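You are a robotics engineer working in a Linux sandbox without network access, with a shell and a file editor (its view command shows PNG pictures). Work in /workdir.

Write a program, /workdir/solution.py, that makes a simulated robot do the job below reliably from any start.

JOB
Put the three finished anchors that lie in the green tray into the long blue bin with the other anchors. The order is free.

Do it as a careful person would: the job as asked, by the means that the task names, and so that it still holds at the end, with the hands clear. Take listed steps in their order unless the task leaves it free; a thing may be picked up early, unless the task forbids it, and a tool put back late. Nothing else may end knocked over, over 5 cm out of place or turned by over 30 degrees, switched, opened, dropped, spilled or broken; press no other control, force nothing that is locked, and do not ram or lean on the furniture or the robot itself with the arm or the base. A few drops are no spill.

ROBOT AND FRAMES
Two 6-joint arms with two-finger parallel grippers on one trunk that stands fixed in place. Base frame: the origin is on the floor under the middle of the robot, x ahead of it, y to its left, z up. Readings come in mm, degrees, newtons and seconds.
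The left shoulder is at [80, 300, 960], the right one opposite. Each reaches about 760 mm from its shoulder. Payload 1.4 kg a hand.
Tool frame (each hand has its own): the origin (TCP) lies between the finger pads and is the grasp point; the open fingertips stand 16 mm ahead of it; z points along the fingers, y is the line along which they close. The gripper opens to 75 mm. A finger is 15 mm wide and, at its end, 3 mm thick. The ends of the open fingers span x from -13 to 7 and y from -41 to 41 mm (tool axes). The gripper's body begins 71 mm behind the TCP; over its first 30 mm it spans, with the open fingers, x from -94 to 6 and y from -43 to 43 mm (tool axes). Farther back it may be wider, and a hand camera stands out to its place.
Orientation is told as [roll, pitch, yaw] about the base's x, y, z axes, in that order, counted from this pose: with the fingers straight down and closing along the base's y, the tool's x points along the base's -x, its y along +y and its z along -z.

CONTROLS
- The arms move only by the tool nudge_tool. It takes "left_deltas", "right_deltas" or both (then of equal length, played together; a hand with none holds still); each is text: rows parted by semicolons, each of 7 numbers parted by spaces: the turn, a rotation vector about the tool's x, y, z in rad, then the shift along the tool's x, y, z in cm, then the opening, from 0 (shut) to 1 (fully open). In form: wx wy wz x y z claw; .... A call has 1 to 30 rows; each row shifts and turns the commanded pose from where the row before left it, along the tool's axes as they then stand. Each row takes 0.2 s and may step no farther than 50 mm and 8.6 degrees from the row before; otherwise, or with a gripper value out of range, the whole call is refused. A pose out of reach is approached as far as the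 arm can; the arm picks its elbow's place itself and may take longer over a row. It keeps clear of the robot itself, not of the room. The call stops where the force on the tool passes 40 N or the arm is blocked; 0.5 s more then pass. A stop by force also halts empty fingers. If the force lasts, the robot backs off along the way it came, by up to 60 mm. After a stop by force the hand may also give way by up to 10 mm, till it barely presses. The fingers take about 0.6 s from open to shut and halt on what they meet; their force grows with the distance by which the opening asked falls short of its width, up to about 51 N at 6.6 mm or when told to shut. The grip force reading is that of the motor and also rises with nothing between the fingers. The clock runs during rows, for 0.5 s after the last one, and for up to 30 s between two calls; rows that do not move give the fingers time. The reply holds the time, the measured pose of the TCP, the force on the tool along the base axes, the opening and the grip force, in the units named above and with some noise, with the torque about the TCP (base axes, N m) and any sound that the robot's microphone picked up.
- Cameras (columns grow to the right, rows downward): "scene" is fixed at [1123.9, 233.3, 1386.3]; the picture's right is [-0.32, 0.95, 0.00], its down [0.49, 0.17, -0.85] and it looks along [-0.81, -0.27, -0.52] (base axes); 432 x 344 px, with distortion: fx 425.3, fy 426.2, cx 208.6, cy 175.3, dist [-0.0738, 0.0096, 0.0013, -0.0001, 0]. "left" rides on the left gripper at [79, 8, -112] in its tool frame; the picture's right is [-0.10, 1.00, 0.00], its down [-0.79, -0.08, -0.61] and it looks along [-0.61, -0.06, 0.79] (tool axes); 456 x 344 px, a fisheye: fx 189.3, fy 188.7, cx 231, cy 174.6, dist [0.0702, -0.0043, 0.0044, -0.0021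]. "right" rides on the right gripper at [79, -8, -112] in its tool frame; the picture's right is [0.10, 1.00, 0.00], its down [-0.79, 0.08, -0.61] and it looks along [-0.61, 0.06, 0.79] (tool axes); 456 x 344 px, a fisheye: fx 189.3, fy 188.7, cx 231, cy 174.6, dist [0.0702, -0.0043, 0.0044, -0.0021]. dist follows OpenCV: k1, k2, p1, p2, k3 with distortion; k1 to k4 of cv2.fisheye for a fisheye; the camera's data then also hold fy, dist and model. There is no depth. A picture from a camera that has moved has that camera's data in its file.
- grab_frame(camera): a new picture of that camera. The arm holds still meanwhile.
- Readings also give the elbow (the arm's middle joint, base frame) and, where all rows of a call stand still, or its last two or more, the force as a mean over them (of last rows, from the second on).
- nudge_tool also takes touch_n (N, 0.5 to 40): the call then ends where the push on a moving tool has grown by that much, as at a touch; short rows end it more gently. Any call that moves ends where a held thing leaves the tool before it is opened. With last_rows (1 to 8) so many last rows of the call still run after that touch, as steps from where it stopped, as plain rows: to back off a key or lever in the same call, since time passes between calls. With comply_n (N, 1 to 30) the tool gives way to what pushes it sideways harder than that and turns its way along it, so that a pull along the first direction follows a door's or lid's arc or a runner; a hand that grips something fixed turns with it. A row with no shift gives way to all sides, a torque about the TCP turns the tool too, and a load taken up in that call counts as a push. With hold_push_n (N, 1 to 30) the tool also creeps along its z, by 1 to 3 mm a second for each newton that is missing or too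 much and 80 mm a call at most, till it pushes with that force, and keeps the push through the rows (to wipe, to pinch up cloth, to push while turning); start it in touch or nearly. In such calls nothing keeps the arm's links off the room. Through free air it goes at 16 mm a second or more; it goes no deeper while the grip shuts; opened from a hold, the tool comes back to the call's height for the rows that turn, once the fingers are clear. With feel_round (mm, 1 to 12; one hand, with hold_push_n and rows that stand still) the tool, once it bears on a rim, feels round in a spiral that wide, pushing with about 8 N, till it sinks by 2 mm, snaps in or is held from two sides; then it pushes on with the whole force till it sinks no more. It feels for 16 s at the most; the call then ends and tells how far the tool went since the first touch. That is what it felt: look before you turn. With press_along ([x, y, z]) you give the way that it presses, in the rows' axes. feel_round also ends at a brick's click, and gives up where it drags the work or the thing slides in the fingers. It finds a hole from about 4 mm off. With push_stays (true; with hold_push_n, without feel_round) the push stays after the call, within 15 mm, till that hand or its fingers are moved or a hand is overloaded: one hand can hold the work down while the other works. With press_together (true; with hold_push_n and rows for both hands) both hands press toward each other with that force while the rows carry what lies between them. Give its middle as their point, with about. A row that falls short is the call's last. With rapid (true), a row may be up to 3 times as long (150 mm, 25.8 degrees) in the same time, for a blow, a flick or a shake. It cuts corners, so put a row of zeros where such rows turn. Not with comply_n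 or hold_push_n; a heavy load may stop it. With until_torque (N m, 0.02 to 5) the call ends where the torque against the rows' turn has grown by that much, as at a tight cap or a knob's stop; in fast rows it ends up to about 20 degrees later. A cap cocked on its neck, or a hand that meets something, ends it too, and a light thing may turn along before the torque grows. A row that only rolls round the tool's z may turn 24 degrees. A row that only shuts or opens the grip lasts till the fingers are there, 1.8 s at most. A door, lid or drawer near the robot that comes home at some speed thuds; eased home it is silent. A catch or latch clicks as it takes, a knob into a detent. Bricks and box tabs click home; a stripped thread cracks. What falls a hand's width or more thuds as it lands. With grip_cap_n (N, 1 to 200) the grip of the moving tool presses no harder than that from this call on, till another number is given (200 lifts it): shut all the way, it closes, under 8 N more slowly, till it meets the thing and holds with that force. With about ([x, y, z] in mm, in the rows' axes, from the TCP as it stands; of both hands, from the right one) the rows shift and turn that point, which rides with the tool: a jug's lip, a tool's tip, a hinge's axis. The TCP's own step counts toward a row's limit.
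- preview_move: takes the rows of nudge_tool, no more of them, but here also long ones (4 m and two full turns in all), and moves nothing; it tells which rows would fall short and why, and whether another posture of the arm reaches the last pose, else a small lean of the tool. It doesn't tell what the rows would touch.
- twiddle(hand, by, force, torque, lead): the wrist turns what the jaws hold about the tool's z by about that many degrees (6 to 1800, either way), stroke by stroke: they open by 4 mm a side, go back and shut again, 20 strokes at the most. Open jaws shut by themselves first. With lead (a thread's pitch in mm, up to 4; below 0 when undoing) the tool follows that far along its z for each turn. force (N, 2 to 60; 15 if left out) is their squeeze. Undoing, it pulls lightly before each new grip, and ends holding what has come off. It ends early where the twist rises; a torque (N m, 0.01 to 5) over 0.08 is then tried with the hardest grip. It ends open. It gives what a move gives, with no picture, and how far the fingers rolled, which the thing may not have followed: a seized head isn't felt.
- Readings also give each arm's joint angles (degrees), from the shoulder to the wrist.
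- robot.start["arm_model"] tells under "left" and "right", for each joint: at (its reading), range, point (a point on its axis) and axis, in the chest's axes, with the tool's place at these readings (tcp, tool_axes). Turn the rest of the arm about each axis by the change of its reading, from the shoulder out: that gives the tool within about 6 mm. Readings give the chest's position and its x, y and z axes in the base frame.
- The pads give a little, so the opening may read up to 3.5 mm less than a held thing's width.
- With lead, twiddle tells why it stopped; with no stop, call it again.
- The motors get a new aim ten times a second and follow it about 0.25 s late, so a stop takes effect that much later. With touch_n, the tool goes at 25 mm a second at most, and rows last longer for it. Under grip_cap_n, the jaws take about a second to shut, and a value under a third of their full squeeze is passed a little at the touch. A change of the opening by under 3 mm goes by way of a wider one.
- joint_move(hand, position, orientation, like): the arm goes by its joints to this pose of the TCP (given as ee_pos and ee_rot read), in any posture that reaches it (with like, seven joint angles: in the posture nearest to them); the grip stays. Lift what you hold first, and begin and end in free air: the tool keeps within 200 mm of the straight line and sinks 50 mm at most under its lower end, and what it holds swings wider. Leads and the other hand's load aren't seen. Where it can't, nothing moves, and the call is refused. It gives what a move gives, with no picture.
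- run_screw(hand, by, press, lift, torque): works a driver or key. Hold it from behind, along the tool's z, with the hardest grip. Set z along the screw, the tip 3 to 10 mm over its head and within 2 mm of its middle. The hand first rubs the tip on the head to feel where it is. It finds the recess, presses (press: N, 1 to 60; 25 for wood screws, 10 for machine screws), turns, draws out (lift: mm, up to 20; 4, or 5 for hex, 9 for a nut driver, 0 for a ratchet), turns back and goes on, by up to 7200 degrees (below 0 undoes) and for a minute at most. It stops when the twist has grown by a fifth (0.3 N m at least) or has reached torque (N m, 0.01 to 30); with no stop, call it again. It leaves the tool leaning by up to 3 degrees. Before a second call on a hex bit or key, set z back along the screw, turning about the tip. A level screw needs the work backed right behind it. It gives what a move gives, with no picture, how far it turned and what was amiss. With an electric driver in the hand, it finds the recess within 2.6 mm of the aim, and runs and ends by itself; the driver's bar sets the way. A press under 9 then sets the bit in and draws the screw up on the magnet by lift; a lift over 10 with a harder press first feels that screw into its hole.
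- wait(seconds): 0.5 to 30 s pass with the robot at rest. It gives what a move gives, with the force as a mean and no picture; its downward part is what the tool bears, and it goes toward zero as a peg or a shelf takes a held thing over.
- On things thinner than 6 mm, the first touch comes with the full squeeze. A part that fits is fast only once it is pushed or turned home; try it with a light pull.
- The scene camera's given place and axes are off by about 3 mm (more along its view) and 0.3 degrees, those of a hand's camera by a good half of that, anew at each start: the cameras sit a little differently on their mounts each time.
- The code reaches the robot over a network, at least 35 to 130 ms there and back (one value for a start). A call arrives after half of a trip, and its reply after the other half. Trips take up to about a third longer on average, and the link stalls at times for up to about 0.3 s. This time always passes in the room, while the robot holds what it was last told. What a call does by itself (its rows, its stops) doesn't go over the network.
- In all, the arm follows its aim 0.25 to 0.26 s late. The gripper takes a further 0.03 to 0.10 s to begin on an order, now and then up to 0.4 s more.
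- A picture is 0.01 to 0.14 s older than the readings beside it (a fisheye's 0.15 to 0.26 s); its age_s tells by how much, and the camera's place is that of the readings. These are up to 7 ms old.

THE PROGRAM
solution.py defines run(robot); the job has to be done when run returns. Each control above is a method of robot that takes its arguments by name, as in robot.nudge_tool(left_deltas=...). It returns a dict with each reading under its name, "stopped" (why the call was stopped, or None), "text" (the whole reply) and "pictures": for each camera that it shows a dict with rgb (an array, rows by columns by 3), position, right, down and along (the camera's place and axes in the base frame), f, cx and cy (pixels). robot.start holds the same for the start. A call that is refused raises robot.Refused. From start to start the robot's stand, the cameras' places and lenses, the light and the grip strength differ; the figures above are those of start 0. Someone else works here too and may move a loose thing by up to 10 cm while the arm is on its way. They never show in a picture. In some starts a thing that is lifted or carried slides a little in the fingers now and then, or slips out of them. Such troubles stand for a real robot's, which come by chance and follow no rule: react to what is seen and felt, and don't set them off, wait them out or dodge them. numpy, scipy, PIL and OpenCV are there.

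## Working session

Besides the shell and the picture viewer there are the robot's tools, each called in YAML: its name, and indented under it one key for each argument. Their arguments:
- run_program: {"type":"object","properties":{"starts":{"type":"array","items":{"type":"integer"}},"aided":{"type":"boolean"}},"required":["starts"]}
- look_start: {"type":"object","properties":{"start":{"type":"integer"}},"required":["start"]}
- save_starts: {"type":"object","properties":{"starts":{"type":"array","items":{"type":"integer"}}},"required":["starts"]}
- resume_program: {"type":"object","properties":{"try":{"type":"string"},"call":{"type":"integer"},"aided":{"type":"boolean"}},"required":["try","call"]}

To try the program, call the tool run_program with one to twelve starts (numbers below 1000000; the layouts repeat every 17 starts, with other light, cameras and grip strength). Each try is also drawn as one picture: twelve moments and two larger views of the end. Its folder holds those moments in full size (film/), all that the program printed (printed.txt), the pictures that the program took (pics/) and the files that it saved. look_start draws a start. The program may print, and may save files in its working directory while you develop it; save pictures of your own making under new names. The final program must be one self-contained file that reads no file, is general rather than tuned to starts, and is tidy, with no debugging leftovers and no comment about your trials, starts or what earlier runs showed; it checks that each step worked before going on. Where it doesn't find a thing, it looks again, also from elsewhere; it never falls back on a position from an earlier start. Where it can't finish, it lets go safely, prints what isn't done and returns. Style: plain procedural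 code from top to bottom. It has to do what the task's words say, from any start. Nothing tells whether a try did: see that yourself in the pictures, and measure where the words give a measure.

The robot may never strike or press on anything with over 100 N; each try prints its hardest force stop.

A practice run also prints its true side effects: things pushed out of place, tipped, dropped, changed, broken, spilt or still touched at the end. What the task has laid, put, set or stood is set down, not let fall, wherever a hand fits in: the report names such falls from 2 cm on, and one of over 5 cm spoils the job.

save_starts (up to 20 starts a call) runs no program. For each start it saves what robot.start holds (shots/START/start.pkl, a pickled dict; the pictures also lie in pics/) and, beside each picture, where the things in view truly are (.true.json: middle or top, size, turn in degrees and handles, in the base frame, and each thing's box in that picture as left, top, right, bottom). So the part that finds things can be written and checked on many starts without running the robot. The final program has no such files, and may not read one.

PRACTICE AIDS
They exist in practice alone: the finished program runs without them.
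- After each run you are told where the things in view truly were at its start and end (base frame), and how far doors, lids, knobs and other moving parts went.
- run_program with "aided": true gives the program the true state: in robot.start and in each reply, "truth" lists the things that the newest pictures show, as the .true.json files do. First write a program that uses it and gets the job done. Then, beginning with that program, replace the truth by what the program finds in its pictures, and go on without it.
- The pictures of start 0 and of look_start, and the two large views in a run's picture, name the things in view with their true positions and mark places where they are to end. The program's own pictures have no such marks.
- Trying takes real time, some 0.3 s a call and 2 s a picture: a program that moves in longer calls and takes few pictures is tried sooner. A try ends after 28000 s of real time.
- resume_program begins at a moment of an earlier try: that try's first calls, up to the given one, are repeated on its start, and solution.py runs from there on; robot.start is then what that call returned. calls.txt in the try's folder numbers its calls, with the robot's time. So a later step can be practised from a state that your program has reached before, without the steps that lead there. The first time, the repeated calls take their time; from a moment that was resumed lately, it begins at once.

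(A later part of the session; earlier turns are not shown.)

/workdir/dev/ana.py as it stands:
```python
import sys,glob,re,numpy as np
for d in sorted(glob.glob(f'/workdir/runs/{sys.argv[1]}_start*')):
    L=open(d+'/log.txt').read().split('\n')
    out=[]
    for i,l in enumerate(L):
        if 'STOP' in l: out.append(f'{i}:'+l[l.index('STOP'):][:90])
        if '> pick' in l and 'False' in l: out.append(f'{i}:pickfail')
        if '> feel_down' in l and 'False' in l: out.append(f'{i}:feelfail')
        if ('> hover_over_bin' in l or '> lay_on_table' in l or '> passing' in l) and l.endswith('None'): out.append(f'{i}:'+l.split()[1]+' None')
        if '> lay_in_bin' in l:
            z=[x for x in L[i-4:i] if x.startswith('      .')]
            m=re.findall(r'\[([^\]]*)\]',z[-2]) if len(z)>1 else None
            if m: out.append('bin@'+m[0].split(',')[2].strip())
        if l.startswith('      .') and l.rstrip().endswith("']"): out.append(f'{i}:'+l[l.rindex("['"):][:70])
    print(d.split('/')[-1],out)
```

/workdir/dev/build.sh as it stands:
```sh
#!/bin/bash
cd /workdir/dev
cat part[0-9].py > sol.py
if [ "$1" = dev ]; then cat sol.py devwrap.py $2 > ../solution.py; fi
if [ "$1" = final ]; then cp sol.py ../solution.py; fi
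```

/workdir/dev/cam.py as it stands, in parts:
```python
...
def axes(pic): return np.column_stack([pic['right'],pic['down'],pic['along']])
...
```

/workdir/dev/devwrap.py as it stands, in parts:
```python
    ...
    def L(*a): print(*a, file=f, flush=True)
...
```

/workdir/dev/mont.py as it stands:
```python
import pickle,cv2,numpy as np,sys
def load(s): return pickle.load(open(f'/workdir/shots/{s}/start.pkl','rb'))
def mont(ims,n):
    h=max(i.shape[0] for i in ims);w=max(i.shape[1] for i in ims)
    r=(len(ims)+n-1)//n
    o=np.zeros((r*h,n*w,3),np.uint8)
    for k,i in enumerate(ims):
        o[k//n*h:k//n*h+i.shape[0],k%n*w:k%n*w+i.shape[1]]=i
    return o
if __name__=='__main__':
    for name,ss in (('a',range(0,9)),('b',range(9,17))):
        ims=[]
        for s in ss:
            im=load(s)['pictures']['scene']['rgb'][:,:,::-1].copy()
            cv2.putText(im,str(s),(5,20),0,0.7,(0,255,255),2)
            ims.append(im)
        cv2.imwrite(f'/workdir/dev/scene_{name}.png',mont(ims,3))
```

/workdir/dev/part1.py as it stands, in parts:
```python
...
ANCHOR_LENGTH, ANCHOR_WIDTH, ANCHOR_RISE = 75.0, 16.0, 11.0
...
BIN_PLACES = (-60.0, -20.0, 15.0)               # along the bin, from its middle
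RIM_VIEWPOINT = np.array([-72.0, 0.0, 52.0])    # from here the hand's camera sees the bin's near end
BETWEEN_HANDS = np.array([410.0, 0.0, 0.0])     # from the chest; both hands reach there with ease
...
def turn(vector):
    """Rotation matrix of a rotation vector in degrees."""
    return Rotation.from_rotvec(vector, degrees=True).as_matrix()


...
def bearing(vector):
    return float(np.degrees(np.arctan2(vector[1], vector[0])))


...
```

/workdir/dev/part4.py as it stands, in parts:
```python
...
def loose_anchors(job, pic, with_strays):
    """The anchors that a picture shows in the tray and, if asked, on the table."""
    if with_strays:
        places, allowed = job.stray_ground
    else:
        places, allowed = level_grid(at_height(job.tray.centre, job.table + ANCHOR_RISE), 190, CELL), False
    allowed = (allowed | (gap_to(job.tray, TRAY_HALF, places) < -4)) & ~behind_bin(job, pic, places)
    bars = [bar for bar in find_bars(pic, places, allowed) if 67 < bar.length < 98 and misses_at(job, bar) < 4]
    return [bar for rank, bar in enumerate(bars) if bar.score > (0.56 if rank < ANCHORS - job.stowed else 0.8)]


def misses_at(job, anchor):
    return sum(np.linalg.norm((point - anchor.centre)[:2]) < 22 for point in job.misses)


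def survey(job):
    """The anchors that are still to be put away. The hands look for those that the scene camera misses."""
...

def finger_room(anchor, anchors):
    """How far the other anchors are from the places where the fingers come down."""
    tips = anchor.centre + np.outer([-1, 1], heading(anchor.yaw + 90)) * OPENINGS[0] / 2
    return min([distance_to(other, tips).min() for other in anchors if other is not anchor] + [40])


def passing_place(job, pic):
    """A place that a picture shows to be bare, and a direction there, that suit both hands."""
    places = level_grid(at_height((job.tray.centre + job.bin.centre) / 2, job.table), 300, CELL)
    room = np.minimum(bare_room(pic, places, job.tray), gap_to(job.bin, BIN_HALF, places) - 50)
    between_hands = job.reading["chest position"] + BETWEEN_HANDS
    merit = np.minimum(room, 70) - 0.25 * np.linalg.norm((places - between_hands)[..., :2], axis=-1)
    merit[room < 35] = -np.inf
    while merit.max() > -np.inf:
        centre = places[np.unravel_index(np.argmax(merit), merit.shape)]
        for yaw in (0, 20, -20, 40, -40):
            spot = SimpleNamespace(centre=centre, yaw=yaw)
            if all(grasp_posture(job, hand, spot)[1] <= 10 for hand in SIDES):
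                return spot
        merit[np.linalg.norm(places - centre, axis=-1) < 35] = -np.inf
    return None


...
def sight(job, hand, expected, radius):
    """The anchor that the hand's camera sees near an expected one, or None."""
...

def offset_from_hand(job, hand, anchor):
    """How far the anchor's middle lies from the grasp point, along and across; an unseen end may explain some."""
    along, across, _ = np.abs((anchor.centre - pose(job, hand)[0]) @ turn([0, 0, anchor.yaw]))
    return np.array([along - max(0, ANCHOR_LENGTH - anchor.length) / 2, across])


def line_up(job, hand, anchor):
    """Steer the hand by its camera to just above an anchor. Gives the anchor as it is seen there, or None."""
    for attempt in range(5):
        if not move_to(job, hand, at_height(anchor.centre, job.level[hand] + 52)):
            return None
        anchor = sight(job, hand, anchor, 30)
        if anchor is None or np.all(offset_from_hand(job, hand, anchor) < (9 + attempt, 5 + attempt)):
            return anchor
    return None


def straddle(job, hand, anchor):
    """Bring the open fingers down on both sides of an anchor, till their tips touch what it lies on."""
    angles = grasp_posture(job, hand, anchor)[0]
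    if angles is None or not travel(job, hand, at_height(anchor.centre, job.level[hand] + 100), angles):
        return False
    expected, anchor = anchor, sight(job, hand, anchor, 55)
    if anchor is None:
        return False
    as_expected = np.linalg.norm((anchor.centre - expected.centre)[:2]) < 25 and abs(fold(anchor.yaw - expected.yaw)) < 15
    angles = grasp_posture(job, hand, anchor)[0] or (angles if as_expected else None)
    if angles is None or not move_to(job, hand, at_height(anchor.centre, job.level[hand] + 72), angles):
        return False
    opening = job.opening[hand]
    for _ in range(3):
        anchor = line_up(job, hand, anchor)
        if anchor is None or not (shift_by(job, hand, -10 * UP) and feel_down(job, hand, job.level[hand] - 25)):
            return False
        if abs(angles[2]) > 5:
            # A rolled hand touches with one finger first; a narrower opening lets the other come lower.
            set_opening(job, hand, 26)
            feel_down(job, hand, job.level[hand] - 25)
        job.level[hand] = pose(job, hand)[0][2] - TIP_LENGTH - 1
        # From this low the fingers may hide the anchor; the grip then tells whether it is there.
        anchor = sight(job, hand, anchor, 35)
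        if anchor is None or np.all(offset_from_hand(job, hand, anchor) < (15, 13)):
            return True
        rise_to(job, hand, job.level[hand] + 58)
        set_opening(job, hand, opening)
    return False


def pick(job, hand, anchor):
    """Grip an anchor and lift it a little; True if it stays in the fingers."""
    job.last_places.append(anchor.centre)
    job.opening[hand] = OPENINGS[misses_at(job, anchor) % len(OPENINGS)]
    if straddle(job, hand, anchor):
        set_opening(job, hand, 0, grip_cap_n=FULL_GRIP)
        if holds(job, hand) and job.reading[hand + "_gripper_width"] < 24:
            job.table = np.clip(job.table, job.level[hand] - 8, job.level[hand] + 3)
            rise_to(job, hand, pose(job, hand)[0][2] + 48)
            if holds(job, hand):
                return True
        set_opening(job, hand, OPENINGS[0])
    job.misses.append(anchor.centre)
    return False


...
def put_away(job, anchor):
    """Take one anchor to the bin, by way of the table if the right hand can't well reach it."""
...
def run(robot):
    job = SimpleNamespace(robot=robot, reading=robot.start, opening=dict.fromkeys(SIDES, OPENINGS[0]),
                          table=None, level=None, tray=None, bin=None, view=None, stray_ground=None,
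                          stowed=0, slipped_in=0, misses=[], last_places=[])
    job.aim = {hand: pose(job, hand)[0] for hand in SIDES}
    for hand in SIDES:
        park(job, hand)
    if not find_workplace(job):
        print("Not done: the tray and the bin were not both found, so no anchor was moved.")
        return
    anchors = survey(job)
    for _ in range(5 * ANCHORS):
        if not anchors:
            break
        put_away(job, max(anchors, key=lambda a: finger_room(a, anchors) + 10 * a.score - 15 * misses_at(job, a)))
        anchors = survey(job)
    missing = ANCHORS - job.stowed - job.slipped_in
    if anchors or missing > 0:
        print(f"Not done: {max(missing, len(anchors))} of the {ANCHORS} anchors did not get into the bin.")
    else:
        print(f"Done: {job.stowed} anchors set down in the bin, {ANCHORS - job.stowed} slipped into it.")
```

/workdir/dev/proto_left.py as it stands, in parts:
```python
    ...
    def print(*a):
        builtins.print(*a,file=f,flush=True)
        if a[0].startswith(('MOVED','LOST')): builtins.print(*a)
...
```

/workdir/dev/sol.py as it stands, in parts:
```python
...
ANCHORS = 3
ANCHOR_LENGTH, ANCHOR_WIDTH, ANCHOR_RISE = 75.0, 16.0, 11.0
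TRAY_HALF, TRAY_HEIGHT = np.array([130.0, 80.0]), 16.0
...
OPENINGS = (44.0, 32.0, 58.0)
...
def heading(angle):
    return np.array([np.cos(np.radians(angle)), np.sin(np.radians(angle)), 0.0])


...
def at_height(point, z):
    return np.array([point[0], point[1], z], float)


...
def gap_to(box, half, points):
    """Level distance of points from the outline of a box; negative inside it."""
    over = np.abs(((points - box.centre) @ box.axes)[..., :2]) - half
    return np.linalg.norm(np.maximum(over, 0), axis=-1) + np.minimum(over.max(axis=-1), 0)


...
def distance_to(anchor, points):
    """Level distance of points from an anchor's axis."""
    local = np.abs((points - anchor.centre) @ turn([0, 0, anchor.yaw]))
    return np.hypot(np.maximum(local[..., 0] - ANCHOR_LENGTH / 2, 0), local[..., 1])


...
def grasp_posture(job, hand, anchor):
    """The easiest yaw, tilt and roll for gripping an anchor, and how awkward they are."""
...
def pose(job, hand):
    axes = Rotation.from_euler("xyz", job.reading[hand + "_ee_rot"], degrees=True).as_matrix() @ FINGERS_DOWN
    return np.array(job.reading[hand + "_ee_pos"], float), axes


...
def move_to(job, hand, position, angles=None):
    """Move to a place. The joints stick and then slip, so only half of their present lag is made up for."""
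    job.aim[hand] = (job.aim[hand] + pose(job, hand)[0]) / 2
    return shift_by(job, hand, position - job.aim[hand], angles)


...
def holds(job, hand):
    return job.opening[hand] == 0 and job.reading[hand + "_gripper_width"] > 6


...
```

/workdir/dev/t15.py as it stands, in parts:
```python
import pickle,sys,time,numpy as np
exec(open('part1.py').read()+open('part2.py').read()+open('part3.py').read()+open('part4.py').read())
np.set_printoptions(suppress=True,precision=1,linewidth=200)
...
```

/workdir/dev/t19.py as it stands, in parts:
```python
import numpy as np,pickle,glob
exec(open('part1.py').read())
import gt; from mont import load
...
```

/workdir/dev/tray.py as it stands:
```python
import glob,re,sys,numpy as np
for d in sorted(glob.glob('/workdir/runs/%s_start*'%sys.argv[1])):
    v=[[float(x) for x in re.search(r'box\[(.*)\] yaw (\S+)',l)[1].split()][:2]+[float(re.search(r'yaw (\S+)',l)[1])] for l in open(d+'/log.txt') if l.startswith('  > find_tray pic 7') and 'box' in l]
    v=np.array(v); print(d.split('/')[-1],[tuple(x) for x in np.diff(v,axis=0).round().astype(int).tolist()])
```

View /workdir/dev/v.png

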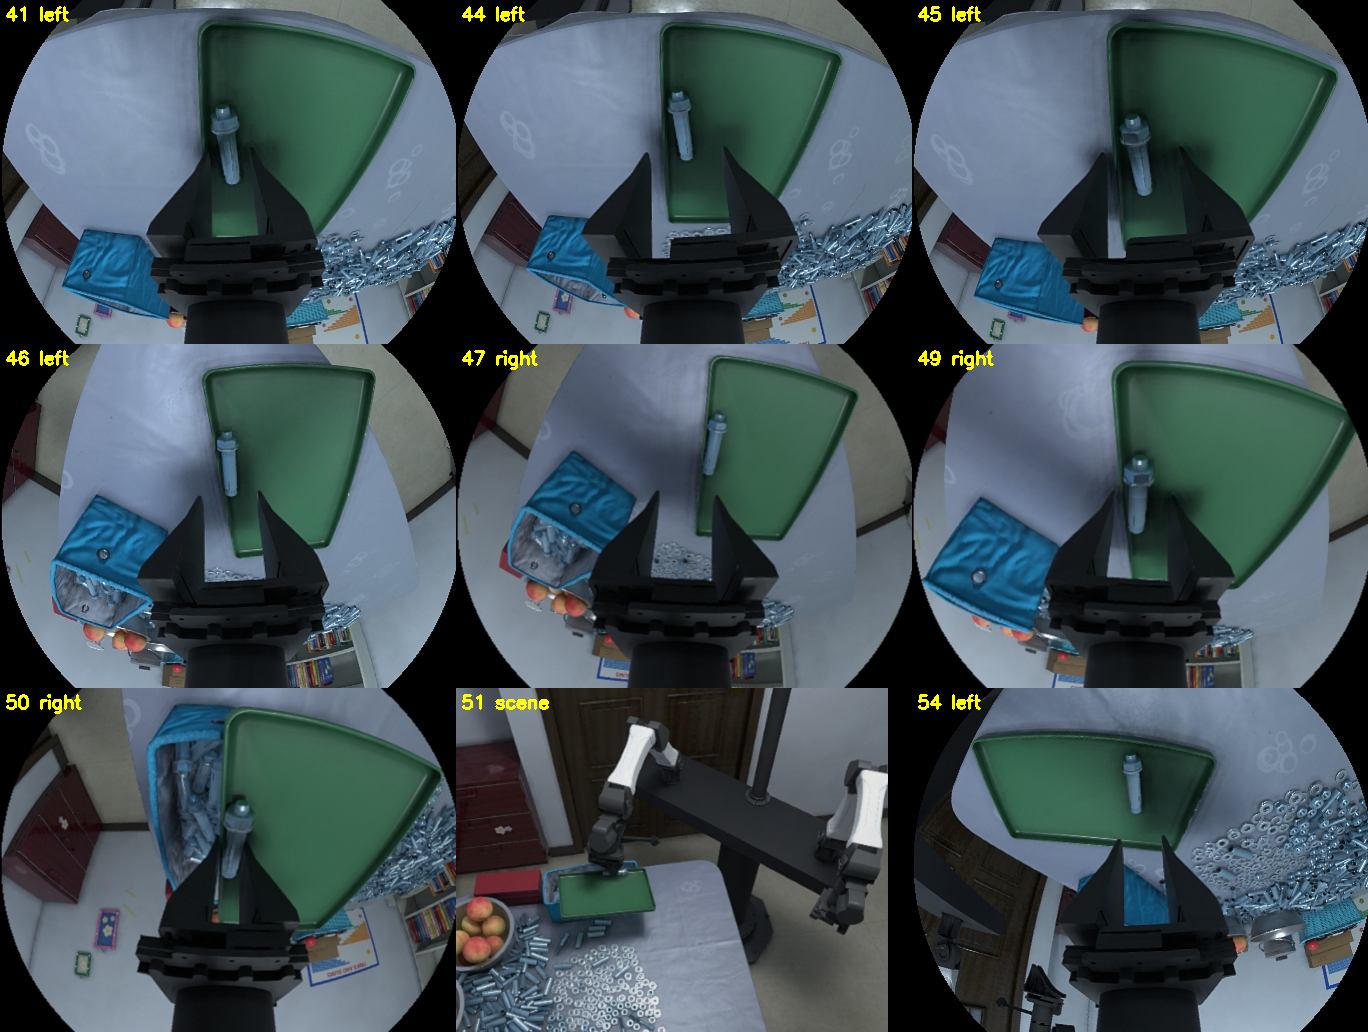

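```bash
cd /workdir/dev && python - <<'E'
import glob,re,numpy as np
W=[]
for d in sorted(glob.glob('/workdir/runs/0[12]?_start*')):
    try: L=open(d+'/log.txt').read().split('\n')
    except: continue
    for i,l in enumerate(L):
        if '> pick' in l and l.endswith('True'):
            k=i-1
            while k>0 and L[k-1].startswith('      .') : k-=1
            m=re.search(r' w (\S+)',L[k])
            if m: W.append((float(m[1]),d[-12:]))
w=np.array([x[0] for x in W]); print(len(w),np.percentile(w,[0,1,50,95,98]),[x for x in W if x[0]>13.9])
s=open('part4.py').read()
s=s.replace('''        places, allowed = job.stray_ground
''','''        places, allowed = job.stray_ground
        places[..., 2] = job.table + ANCHOR_RISE
''')
old=s[s.index('def finger_room'):s.index('def passing_place')]
new='''def finger_room(job, anchor, opening, shift=0.0):
    """How far the tray's rim and the other anchors stay from the line that the closing fingers sweep."""
    line = anchor.centre + np.outer(shift + opening * np.linspace(-0.5, 0.5, 15), heading(anchor.yaw + 90))
    side = np.sign(gap_to(job.tray, TRAY_HALF - 2, anchor.centre))
    rooms = [distance_to(other, line) - 4 for other in job.anchors if other is not anchor]
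    return min(np.min(rooms + [side * gap_to(job.tray, TRAY_HALF - 2, line)]), 36)


def sidestep(job, anchor, opening):
    """The shift of the grasp point that lets a finger in between an anchor and what lies close beside it."""
    shift = max(np.linspace(-1, 1, 13) * (opening / 2 - 8),
                key=lambda s: min(finger_room(job, anchor, opening, s), opening / 2 - abs(s) - 4, 8) - 0.1 * abs(s))
    return shift * heading(anchor.yaw + 90)


'''
s=s.replace(old,new)
s=s.replace('''def offset_from_hand(job, hand, anchor):''','''def offset_from_hand(job, hand, anchor, aside):''')
s=s.replace('''np.abs((anchor.centre - pose(job, hand)[0]) @ turn''','''np.abs((anchor.centre + aside - pose(job, hand)[0]) @ turn''')
s=s.replace('''"""How far the anchor's middle lies from the grasp point, along and across; an unseen end may explain some."""''','''"""How far the hand is from its place at an anchor, along and across it; an unseen end may explain some."""''')
old=s[s.index('def line_up'):s.index('def straddle')]
new='''def line_up(job, hand, anchor, aside):
    """Steer the hand by its camera to just above an anchor. Gives the anchor as it is seen there, or None."""
    tolerance = np.array([9, 2 if np.linalg.norm(aside) > 5 else 5])
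    for attempt in range(5):
        if not move_to(job, hand, at_height(anchor.centre + aside, job.level[hand] + 52)):
            return None
        anchor = sight(job, hand, anchor, 30)
        if anchor is None or np.all(offset_from_hand(job, hand, anchor, aside) < tolerance + attempt):
            return anchor
    return None


'''
s=s.replace(old,new)
s=s.replace('''    angles = grasp_posture(job, hand, anchor)[0]
    if angles is None or not travel''','''    opening = job.opening[hand]
    aside = sidestep(job, anchor, opening)
    angles = grasp_posture(job, hand, anchor)[0]
    if angles is None or not travel''')
s=s.replace('''    opening = job.opening[hand]
    for _ in range(3):
        anchor = line_up(job, hand, anchor)''','''    for _ in range(3):
        anchor = line_up(job, hand, anchor, aside)''')
s=s.replace("np.all(offset_from_hand(job, hand, anchor) < (15, 13))","np.all(offset_from_hand(job, hand, anchor, aside) < (15, 13))")
s=s.replace('''        if holds(job, hand) and job.reading[hand + "_gripper_width"] < 24:
''','''        # A wider grip has caught the tray's rim or a second anchor too.
        if holds(job, hand) and job.reading[hand + "_gripper_width"] < ANCHOR_WIDTH - 0.7:
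''')
old=s[s.index('    anchors = survey(job)\n    for _'):]
new='''    job.anchors = survey(job)
    for _ in range(5 * ANCHORS):
        if not job.anchors:
            break
        put_away(job, max(job.anchors, key=lambda anchor: finger_room(job, anchor, OPENINGS[0]) + 10 * anchor.score
                          - 15 * misses_at(job, anchor)))
        job.anchors = survey(job)
    missing = max(ANCHORS - job.stowed - job.slipped_in, len(job.anchors))
    if missing > 0:
        print(f"Not done: {missing} of the {ANCHORS} anchors did not get into the bin.")
    else:
        print(f"Done: {job.stowed} anchors set down in the bin, {job.slipped_in} slipped into it.")
'''
s=s.replace(old,new)
s=s.replace("stowed=0, slipped_in=0, misses=[], last_places=[])","anchors=[], stowed=0, slipped_in=0, misses=[], last_places=[])")
open('part4.py','w').write(s)
E
sed -n '/^def straddle/,/^def lay_on_table/p' part4.py
```

```text
372 [12.3   12.5   12.9   13.2   18.132] [(19.5, 's/010_start5'), (19.1, '/012_start21'), (19.3, '021_start234'), (19.1, '022_start100'), (15.7, '024_start115'), (19.0, '024_start115'), (17.9, '024_start115'), (17.3, '024_start115'), (19.4, '024_start116'), (19.5, '024_start117'), (18.3, '024_start118')]
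def straddle(job, hand, anchor):
    """Bring the open fingers down on both sides of an anchor, till their tips touch what it lies on."""
    opening = job.opening[hand]
    aside = sidestep(job, anchor, opening)
    angles = grasp_posture(job, hand, anchor)[0]
    if angles is None or not travel(job, hand, at_height(anchor.centre, job.level[hand] + 100), angles):
        return False
    expected, anchor = anchor, sight(job, hand, anchor, 55)
    if anchor is None:
        return False
    as_expected = np.linalg.norm((anchor.centre - expected.centre)[:2]) < 25 and abs(fold(anchor.yaw - expected.yaw)) < 15
    angles = grasp_posture(job, hand, anchor)[0] or (angles if as_expected else None)
    if angles is None or not move_to(job, hand, at_height(anchor.centre, job.level[hand] + 72), angles):
        return False
    for _ in range(3):
        anchor = line_up(job, hand, anchor, aside)
        if anchor is None or not (shift_by(job, hand, -10 * UP) and feel_down(job, hand, job.level[hand] - 25)):
            return False
        if abs(angles[2]) > 5:
            # A rolled hand touches with one finger first; a narrower opening lets the other come lower.
            set_opening(job, hand, 26)
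            feel_down(job, hand, job.level[hand] - 25)
        job.level[hand] = pose(job, hand)[0][2] - TIP_LENGTH - 1
        # From this low the fingers may hide the anchor; the grip then tells whether it is there.
        anchor = sight(job, hand, anchor, 35)
        if anchor is None or np.all(offset_from_hand(job, hand, anchor, aside) < (15, 13)):
            return True
        rise_to(job, hand, job.level[hand] + 58)
        set_opening(job, hand, opening)
    return False


def pick(job, hand, anchor):
    """Grip an anchor and lift it a little; True if it stays in the fingers."""
    job.last_places.append(anchor.centre)
    job.opening[hand] = OPENINGS[misses_at(job, anchor) % len(OPENINGS)]
    if straddle(job, hand, anchor):
        set_opening(job, hand, 0, grip_cap_n=FULL_GRIP)
        # A wider grip has caught the tray's rim or a second anchor too.
        if holds(job, hand) and job.reading[hand + "_gripper_width"] < ANCHOR_WIDTH - 0.7:
            job.table = np.clip(job.table, job.level[hand] - 8, job.level[hand] + 3)
            rise_to(job, hand, pose(job, hand)[0][2] + 48)
            if holds(job, hand):
                return True
        set_opening(job, hand, OPENINGS[0])
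    job.misses.append(anchor.centre)
    return False


def lay_on_table(job, hand, spot):
```

```bash
cd /workdir/dev && python - <<'E'
import glob,re,numpy as np,pickle,cv2
from mont import mont
ims=[]
for d in sorted(glob.glob('/workdir/runs/02?_start*')+glob.glob('/workdir/runs/012_start*')):
    try: L=open(d+'/log.txt').read().split('\n')
    except: continue
    for i,l in enumerate(L):
        if '> pick' in l and l.endswith('True'):
            k=i-1
            while k>0 and L[k-1].startswith('      .') : k-=1
            m=re.search(r' w (\S+)',L[k])
            if m and float(m[1])>18.2:
                print(d[-12:],l[9:50],'|',L[k][8:62],m[1],'|',L[k-1][-60:])
                p=[int(x.split()[1]) for x in L[:k] if x.startswith('    pic')][-1]
                D=pickle.load(open(d+'/D.pkl','rb')); ims.append(cv2.resize(D[p][1]['rgb'][60:260,130:330,::-1],None,fx=1.6,fy=1.6))
cv2.imwrite('v.png',mont(ims,4))
E
```

```text
/012_start21  left <[512.8 105.5 758.6] y20 l76 s0.96> | l 26.4 [531.4, 106.2, 772.4] [-0.8, -11.1, 18.9] F [0. 19.1 | _hand  left <[521.4 104.9 766.8] y19 l76 s0.94> -> [9.8 3.2]
021_start234  left <[584.7 105.2 761.8] y26 l85 s0.77> | l 278.4 [595.8, 97.7, 779.6] [-0.3, -35.1, 19.9] F [-7 19.3 | and  left <[583.1  96.9 779.8] y20 l75 s0.94> -> [13.7  5.1]
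022_start100  left <[590.9 114.4 759.3] y22 l82 s0.79> | l 153.8 [596.7, 103.0, 777.8] [-0.1, -30.8, 17.6] F [5 19.1 | and  left <[584.2  98.9 776.7] y17 l78 s0.97> -> [12.5  0.7]
024_start115  right <[375.6  -5.4 779.5] y-4 l74 s0.94 | r 103.1 [394.0, 23.5, 771.7] [0.1, -10.2, -6.1] F [-1. 19.0 | nd  right <[379.9  18.7 765.9] y-6 l75 s0.93> -> [13.3  5.9]
024_start116  left <[587.7 105.8 745.8] y20 l77 s0.81> | l 162.5 [600.2, 99.2, 775.8] [-1.0, -30.7, 18.7] F [2. 19.4 | _hand  left <[589.1 101.6 774.9] y19 l81 s0.96> -> [7.5 4. ]
024_start117  left <[586.  104.1 761.1] y23 l81 s0.73> | l 167.9 [597.8, 100.2, 778.5] [-0.5, -35.2, 18.5] F [4 19.5 | _hand  left <[588.9 101.1 778.9] y18 l84 s0.96> -> [8.5 3. ]
024_start118  left <[540.   99.7 754.4] y15 l75 s0.94> | l 362.6 [551.6, 89.0, 776.6] [-0.6, -20.6, 12.6] F [3. 18.3 | om_hand  left <[541.9  90.5 772.9] y12 l84 s0.95> -> [7. 1.]
```

View /workdir/dev/v.png

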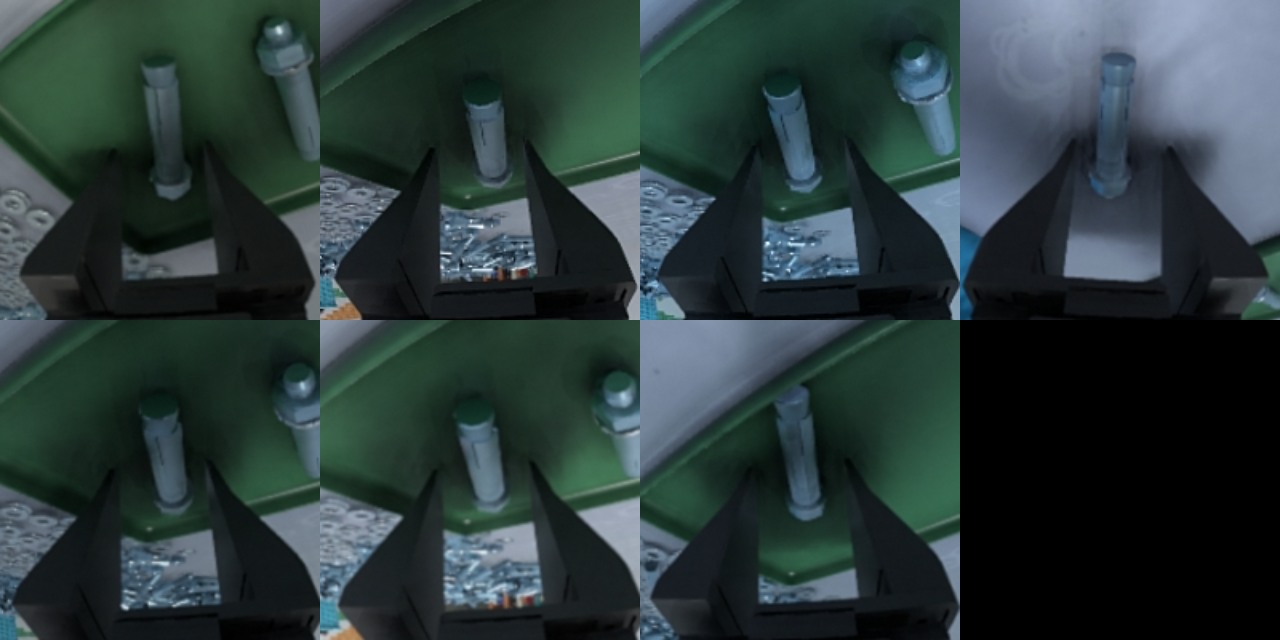

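```bash
cd /workdir/dev && python - <<'E'
s=open('part4.py').read()
old=s[s.index('def offset_from_hand'):s.index('def straddle')]
new='''def grasp_point(job, hand, anchor, aside):
    """Where the TCP has to be for the pads to meet an anchor's middle."""
    return anchor.centre + aside - pose(job, hand)[1] @ PAD_MIDDLE


def offset_from_hand(job, hand, anchor, aside):
    """How far the hand is from the grasp point, along and across the anchor; an unseen end may explain some."""
    along, across, _ = np.abs((grasp_point(job, hand, anchor, aside) - pose(job, hand)[0]) @ turn([0, 0, anchor.yaw]))
    return np.array([along - max(0, ANCHOR_LENGTH - anchor.length) / 2, across])


def line_up(job, hand, anchor, aside):
    """Steer the hand by its camera to just above an anchor. Gives the anchor as it is seen there, or None."""
    tolerance = np.array([9, 2 if np.linalg.norm(aside) > 5 else 5])
    for attempt in range(5):
        if not move_to(job, hand, at_height(grasp_point(job, hand, anchor, aside), job.level[hand] + 52)):
            return None
        anchor = sight(job, hand, anchor, 30)
        if anchor is None or np.all(offset_from_hand(job, hand, anchor, aside) < tolerance + attempt):
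            return anchor
    return None


'''
s=s.replace(old,new)
s=s.replace('''        # A wider grip has caught the tray's rim or a second anchor too.
        if holds(job, hand) and job.reading[hand + "_gripper_width"] < ANCHOR_WIDTH - 0.7:
''','''        if holds(job, hand) and job.reading[hand + "_gripper_width"] < widest:
''')
s=s.replace('''    if straddle(job, hand, anchor):
''','''    # A grip wider than this has caught the tray's rim or a second anchor too.
    by_rim = abs(gap_to(job.tray, TRAY_HALF, anchor.centre)) < job.opening[hand] / 2 + 12
    widest = ANCHOR_WIDTH + (-0.7 if by_rim else 8)
    if straddle(job, hand, anchor):
''')
s=s.replace('''    if angles is None or not move_to(job, hand, at_height(anchor.centre, job.level[hand] + 72), angles):
        return False
''','''    above = at_height(grasp_point(job, hand, anchor, aside), job.level[hand] + 72)
    if angles is None or not move_to(job, hand, above, angles):
        return False
''')
open('part4.py','w').write(s)
s=open('part1.py').read()
s=s.replace("RIM_VIEWPOINT =","PAD_MIDDLE = np.array([-3.0, 0.0, 8.0])         # where a lying anchor meets the pads, in the tool's axes\nRIM_VIEWPOINT =",1)
open('part1.py','w').write(s)
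E
cat > hook_rim.py <<'E'

def HOOK(G, L):
    lt = G['lay_on_table']; st = {'n': 0}
    def lay_on_table(job, hand, spot):
        st['n'] += 1
        k = int(job.robot.start['pictures']['scene']['rgb'].sum())
        if st['n'] in (1, 3, 5):
            v = [-62, -64, 62, -66, -93][(k + st['n'] // 2) % 5]
            spot = SimpleNamespace(centre=job.tray.centre + job.tray.axes @ [-40 if v > 0 else -20, v, 0], yaw=bearing(job.tray.axes[:, 0]) + (k % 7 - 3) * 3)
            L('RIMLAY', v, spot.centre); lt(job, hand, spot); return None
        return lt(job, hand, spot)
    G['lay_on_table'] = lay_on_table
E
./build.sh dev hook_rim.py
```

```text
(no output)
```

run_program:
  starts: [119,120,121,122]

```text
start 119: the program ran to its end; ended at 494 s after 461 calls; force stops 0; side effects: none; picture: runs/025_start119/film.png
truly, at the start (base frame, mm): finished anchor middle [477.0, 232.0, 763.0], turned -134.0 degrees; finished anchor middle [517.0, 191.0, 763.0], turned 45.0 degrees; finished anchor middle [554.0, 143.0, 763.0], turned 98.0 degrees; finished anchor middle [479.0, -193.0, 791.0], turned 95.0 degrees; finished anchor middle [477.0, -195.0, 773.0], turned -120.0 degrees; finished anchor middle [518.0, -210.0, 793.0], turned 6.0 degrees; finished anchor middle [433.0, -151.0, 781.0], turned 136.0 degrees; finished anchor middle [553.0, -263.0, 798.0], turned -146.0 degrees; finished anchor middle [494.0, -166.0, 798.0], turned 166.0 degrees; finished anchor middle [528.0, -192.0, 806.0], turned -134.0 degrees; finished anchor middle [452.0, -138.0, 791.0], turned 1.0 degrees; finished anchor middle [528.0, -200.0, 784.0], turned -164.0 degrees; finished anchor middle [563.0, -234.0, 809.0], turned 52.0 degrees; finished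 anchor middle [549.0, -257.0, 763.0], turned -123.0 degrees; blue fabric bin middle [539.0, -191.0, 806.0], turned -135.0 degrees; finished anchor middle [564.0, -231.0, 788.0], turned -133.0 degrees
truly, at the end (base frame, mm): finished anchor middle [531.0, -170.0, 810.0], turned -55.0 degrees; finished anchor middle [555.0, -207.0, 821.0], turned -137.0 degrees; finished anchor middle [479.0, -173.0, 796.0], turned 46.0 degrees; finished anchor middle [480.0, -193.0, 790.0], turned 98.0 degrees; finished anchor middle [553.0, -264.0, 798.0], turned -146.0 degrees; finished anchor middle [517.0, -209.0, 793.0], turned 5.0 degrees; finished anchor middle [433.0, -151.0, 781.0], turned 131.0 degrees; finished anchor middle [549.0, -257.0, 763.0], turned -123.0 degrees; finished anchor middle [494.0, -165.0, 797.0], turned 168.0 degrees; finished anchor middle [526.0, -190.0, 805.0], turned -135.0 degrees; finished anchor middle [577.0, -265.0, 789.0], turned -2.0 degrees; finished anchor middle [563.0, -234.0, 808.0], turned 52.0 degrees; finished anchor middle [450.0, -139.0, 790.0], turned 0.0 degrees; finished anchor middle [564.0, -231.0, 788.0], turned -134.0 degrees; blue fabric bin middle [539.0, -191.0, 806.0], turned -135.0 degrees; finished anchor middle [607.0, -288.0, 786.0], turned 115.0 degrees
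Done: 3 anchors set down in the bin, 0 slipped into it.

start 120: the program ran to its end; ended at 504 s after 472 calls; force stops 0; side effects: none; picture: runs/025_start120/film.png
truly, at the start (base frame, mm): finished anchor middle [442.0, 197.0, 763.0], turned -134.0 degrees; finished anchor middle [481.0, 156.0, 763.0], turned 45.0 degrees; finished anchor middle [519.0, 108.0, 763.0], turned 98.0 degrees; finished anchor middle [444.0, -228.0, 791.0], turned 95.0 degrees; finished anchor middle [482.0, -245.0, 793.0], turned 6.0 degrees; finished anchor middle [441.0, -230.0, 773.0], turned -120.0 degrees; finished anchor middle [493.0, -228.0, 806.0], turned -134.0 degrees; finished anchor middle [458.0, -201.0, 798.0], turned 166.0 degrees; finished anchor middle [518.0, -299.0, 798.0], turned -146.0 degrees; finished anchor middle [398.0, -186.0, 781.0], turned 136.0 degrees; finished anchor middle [492.0, -236.0, 784.0], turned -164.0 degrees; finished anchor middle [481.0, -246.0, 763.0], turned -122.0 degrees; finished anchor middle [478.0, -232.0, 774.0], turned -51.0 degrees; finished anchor middle [528.0, -269.0, 809.0], turned 52.0 degrees; finished anchor middle [417.0, -174.0, 791.0], turned 1.0 degrees; blue fabric bin middle [503.0, -226.0, 806.0], turned -135.0 degrees
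truly, at the end (base frame, mm): finished anchor middle [495.0, -219.0, 817.0], turned 49.0 degrees; finished anchor middle [475.0, -191.0, 813.0], turned 27.0 degrees; finished anchor middle [517.0, -249.0, 821.0], turned 66.0 degrees; finished anchor middle [444.0, -228.0, 790.0], turned 101.0 degrees; finished anchor middle [518.0, -300.0, 797.0], turned -145.0 degrees; finished anchor middle [442.0, -230.0, 773.0], turned -120.0 degrees; finished anchor middle [481.0, -244.0, 793.0], turned 4.0 degrees; finished anchor middle [398.0, -186.0, 781.0], turned 129.0 degrees; finished anchor middle [489.0, -228.0, 805.0], turned -135.0 degrees; finished anchor middle [528.0, -270.0, 807.0], turned 54.0 degrees; finished anchor middle [514.0, -293.0, 763.0], turned -123.0 degrees; finished anchor middle [542.0, -301.0, 789.0], turned -1.0 degrees; finished anchor middle [481.0, -246.0, 763.0], turned -121.0 degrees; finished anchor middle [460.0, -199.0, 790.0], turned 167.0 degrees; finished anchor middle [415.0, -174.0, 790.0], turned 1.0 degrees; finished anchor middle [492.0, -235.0, 783.0], turned -166.0 degrees
Done: 3 anchors set down in the bin, 0 slipped into it.

start 121: the program ran to its end; ended at 588 s after 522 calls; force stops 0; side effects: none; picture: runs/025_start121/film.png
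truly, at the start (base frame, mm): finished anchor middle [513.0, 197.0, 763.0], turned -134.0 degrees; finished anchor middle [552.0, 156.0, 763.0], turned 45.0 degrees; finished anchor middle [590.0, 108.0, 763.0], turned 98.0 degrees; finished anchor middle [515.0, -228.0, 791.0], turned 95.0 degrees; finished anchor middle [469.0, -186.0, 781.0], turned 136.0 degrees; finished anchor middle [512.0, -230.0, 773.0], turned -120.0 degrees; finished anchor middle [487.0, -174.0, 791.0], turned 1.0 degrees; finished anchor middle [529.0, -201.0, 798.0], turned 166.0 degrees; finished anchor middle [553.0, -245.0, 793.0], turned 6.0 degrees; finished anchor middle [563.0, -228.0, 806.0], turned -134.0 degrees; finished anchor middle [500.0, -157.0, 784.0], turned 60.0 degrees; finished anchor middle [563.0, -236.0, 784.0], turned -164.0 degrees; finished anchor middle [549.0, -179.0, 806.0], turned 52.0 degrees; finished anchor middle [589.0, -299.0, 798.0], turned -146.0 degrees; blue fabric bin middle [574.0, -226.0, 806.0], turned -135.0 degrees; finished anchor middle [599.0, -269.0, 809.0], turned 52.0 degrees
truly, at the end (base frame, mm): finished anchor middle [565.0, -218.0, 817.0], turned 43.0 degrees; finished anchor middle [587.0, -241.0, 827.0], turned 33.0 degrees; finished anchor middle [539.0, -188.0, 813.0], turned 60.0 degrees; finished anchor middle [515.0, -228.0, 790.0], turned 101.0 degrees; finished anchor middle [469.0, -186.0, 781.0], turned 132.0 degrees; finished anchor middle [486.0, -174.0, 790.0], turned 2.0 degrees; finished anchor middle [552.0, -244.0, 793.0], turned 5.0 degrees; finished anchor middle [589.0, -300.0, 797.0], turned -146.0 degrees; finished anchor middle [562.0, -226.0, 805.0], turned -132.0 degrees; finished anchor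 middle [491.0, -184.0, 763.0], turned -132.0 degrees; finished anchor middle [599.0, -270.0, 808.0], turned 54.0 degrees; finished anchor middle [613.0, -301.0, 789.0], turned -1.0 degrees; finished anchor middle [499.0, -158.0, 783.0], turned 53.0 degrees; blue fabric bin middle [574.0, -226.0, 806.0], turned -135.0 degrees; finished anchor middle [600.0, -266.0, 788.0], turned -134.0 degrees; finished anchor middle [605.0, -250.0, 792.0], turned 93.0 degrees
Done: 3 anchors set down in the bin, 0 slipped into it.

start 122: the program ran to its end; ended at 570 s after 506 calls; force stops 0; side effects: none; picture: runs/025_start122/film.png
truly, at the start (base frame, mm): finished anchor middle [477.0, 232.0, 763.0], turned -134.0 degrees; finished anchor middle [517.0, 191.0, 763.0], turned 45.0 degrees; finished anchor middle [554.0, 143.0, 763.0], turned 98.0 degrees; finished anchor middle [479.0, -193.0, 791.0], turned 95.0 degrees; finished anchor middle [477.0, -195.0, 773.0], turned -120.0 degrees; finished anchor middle [518.0, -210.0, 793.0], turned 6.0 degrees; finished anchor middle [433.0, -151.0, 781.0], turned 136.0 degrees; finished anchor middle [553.0, -263.0, 798.0], turned -146.0 degrees; finished anchor middle [494.0, -166.0, 798.0], turned 166.0 degrees; finished anchor middle [528.0, -192.0, 806.0], turned -134.0 degrees; finished anchor middle [452.0, -138.0, 791.0], turned 1.0 degrees; finished anchor middle [528.0, -200.0, 784.0], turned -164.0 degrees; finished anchor middle [563.0, -234.0, 809.0], turned 52.0 degrees; blue fabric bin middle [539.0, -191.0, 806.0], turned -135.0 degrees; finished anchor middle [455.0, -149.0, 763.0], turned -131.0 degrees; finished anchor middle [564.0, -231.0, 788.0], turned -133.0 degrees
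truly, at the end (base frame, mm): finished anchor middle [529.0, -180.0, 807.0], turned 73.0 degrees; finished anchor middle [549.0, -210.0, 819.0], turned 56.0 degrees; finished anchor middle [495.0, -154.0, 809.0], turned 92.0 degrees; finished anchor middle [479.0, -194.0, 791.0], turned 117.0 degrees; finished anchor middle [553.0, -265.0, 797.0], turned -145.0 degrees; finished anchor middle [509.0, -194.0, 804.0], turned 45.0 degrees; finished anchor middle [516.0, -208.0, 792.0], turned 3.0 degrees; finished anchor middle [434.0, -151.0, 781.0], turned 128.0 degrees; finished anchor middle [578.0, -266.0, 789.0], turned -1.0 degrees; finished anchor middle [563.0, -235.0, 807.0], turned 55.0 degrees; finished anchor middle [450.0, -139.0, 790.0], turned 1.0 degrees; finished anchor middle [495.0, -163.0, 790.0], turned 175.0 degrees; finished anchor middle [528.0, -200.0, 783.0], turned -168.0 degrees; finished anchor middle [564.0, -231.0, 788.0], turned -134.0 degrees; finished anchor middle [455.0, -149.0, 763.0], turned -132.0 degrees; blue fabric bin middle [539.0, -191.0, 806.0], turned -135.0 degrees
Done: 3 anchors set down in the bin, 0 slipped into it.
```

```bash
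cd /workdir/dev && python ana.py 025; python tray.py 025; python - <<'E'
import glob,re,numpy as np,pickle,cv2
from mont import mont
ims=[]
for d in sorted(glob.glob('/workdir/runs/025_start*')):
    L=open(d+'/log.txt').read().split('\n'); D=pickle.load(open(d+'/D.pkl','rb')); W=[]
    for i,l in enumerate(L):
        if '> pick' in l:
            k=i-1
            while k>0 and L[k-1].startswith('      .') : k-=1
            m=re.search(r' w (\S+)',L[k]); W.append(l.split()[2][0]+(m[1] if m else '-')+('' if l.endswith('True') else '!'))
            j=max(q for q in range(i) if L[q].startswith('== pick'))
            a=[re.findall(r'\[([^\]]*)\]',x) for x in L[j:i] if 'offset_from' in x]
            if 'left' in l and len(W)>1 and abs(float(re.search(r' y(\S+)',l)[1])+45)<16:
                p=[int(x.split()[1]) for x in L[:k] if x.startswith('    pic')][-1]
                im=cv2.resize(D[p][1]['rgb'][70:230,150:310,::-1],None,fx=1.5,fy=1.5); cv2.putText(im,d[-3:]+' '+W[-1],(3,15),0,.5,(0,255,255)); ims.append(im)
    print(d[-3:],W,[l.split()[1] for l in L if l.startswith('RIMLAY')])
cv2.imwrite('v.png',mont(ims[:15],5))
E
```

```text
025_start119 ['bin@833.8', 'bin@901.0', 'bin@898.0']
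025_start120 ['bin@898.7', 'bin@898.2', 'bin@894.0']
025_start121 ['bin@901.3', '402:pickfail', 'bin@899.1', 'bin@839.2']
025_start122 ['bin@893.3', 'bin@895.7', '529:pickfail', 'bin@896.4']
025_start119 [(-6, -4, 1), (3, -2, 0), (0, 0, 0), (1, 1, 0), (-6, -6, 0), (1, 1, 0)]
025_start120 [(-6, -2, 0), (0, 1, 0), (0, 2, 0), (1, 1, 0), (0, 0, 0), (0, 0, 0)]
025_start121 [(-14, -11, 1), (0, 0, 0), (1, -1, 0), (-4, -4, -2), (3, 2, 0), (4, 4, -1), (0, -1, 1)]
025_start122 [(-8, -7, 1), (1, 0, 0), (0, 0, 0), (-1, -1, 0), (12, 13, -1), (-7, -6, 1), (0, 0, 0)]
119 ['l13.0', 'l12.8', 'r12.8', 'l13.1', 'l12.8', 'r13.2', 'l13.0', 'l13.0', 'r12.9'] ['-66', '-93', '-62']
120 ['l13.1', 'l13.0', 'r13.0', 'l12.8', 'l13.0', 'r12.9', 'l12.8', 'l13.1', 'r12.9'] ['-62', '-64', '62']
121 ['l12.9', 'l12.8', 'r12.6', 'l12.7', 'l0.0!', 'l12.8', 'r12.9', 'l13.1', 'l12.9', 'r13.0'] ['-62', '-64', '62']
122 ['l12.6', 'l12.8', 'r13.1', 'l13.0', 'l13.0', 'r12.9', 'l18.0!', 'l13.1', 'l12.8', 'r13.0'] ['-66', '-93', '-62']
```

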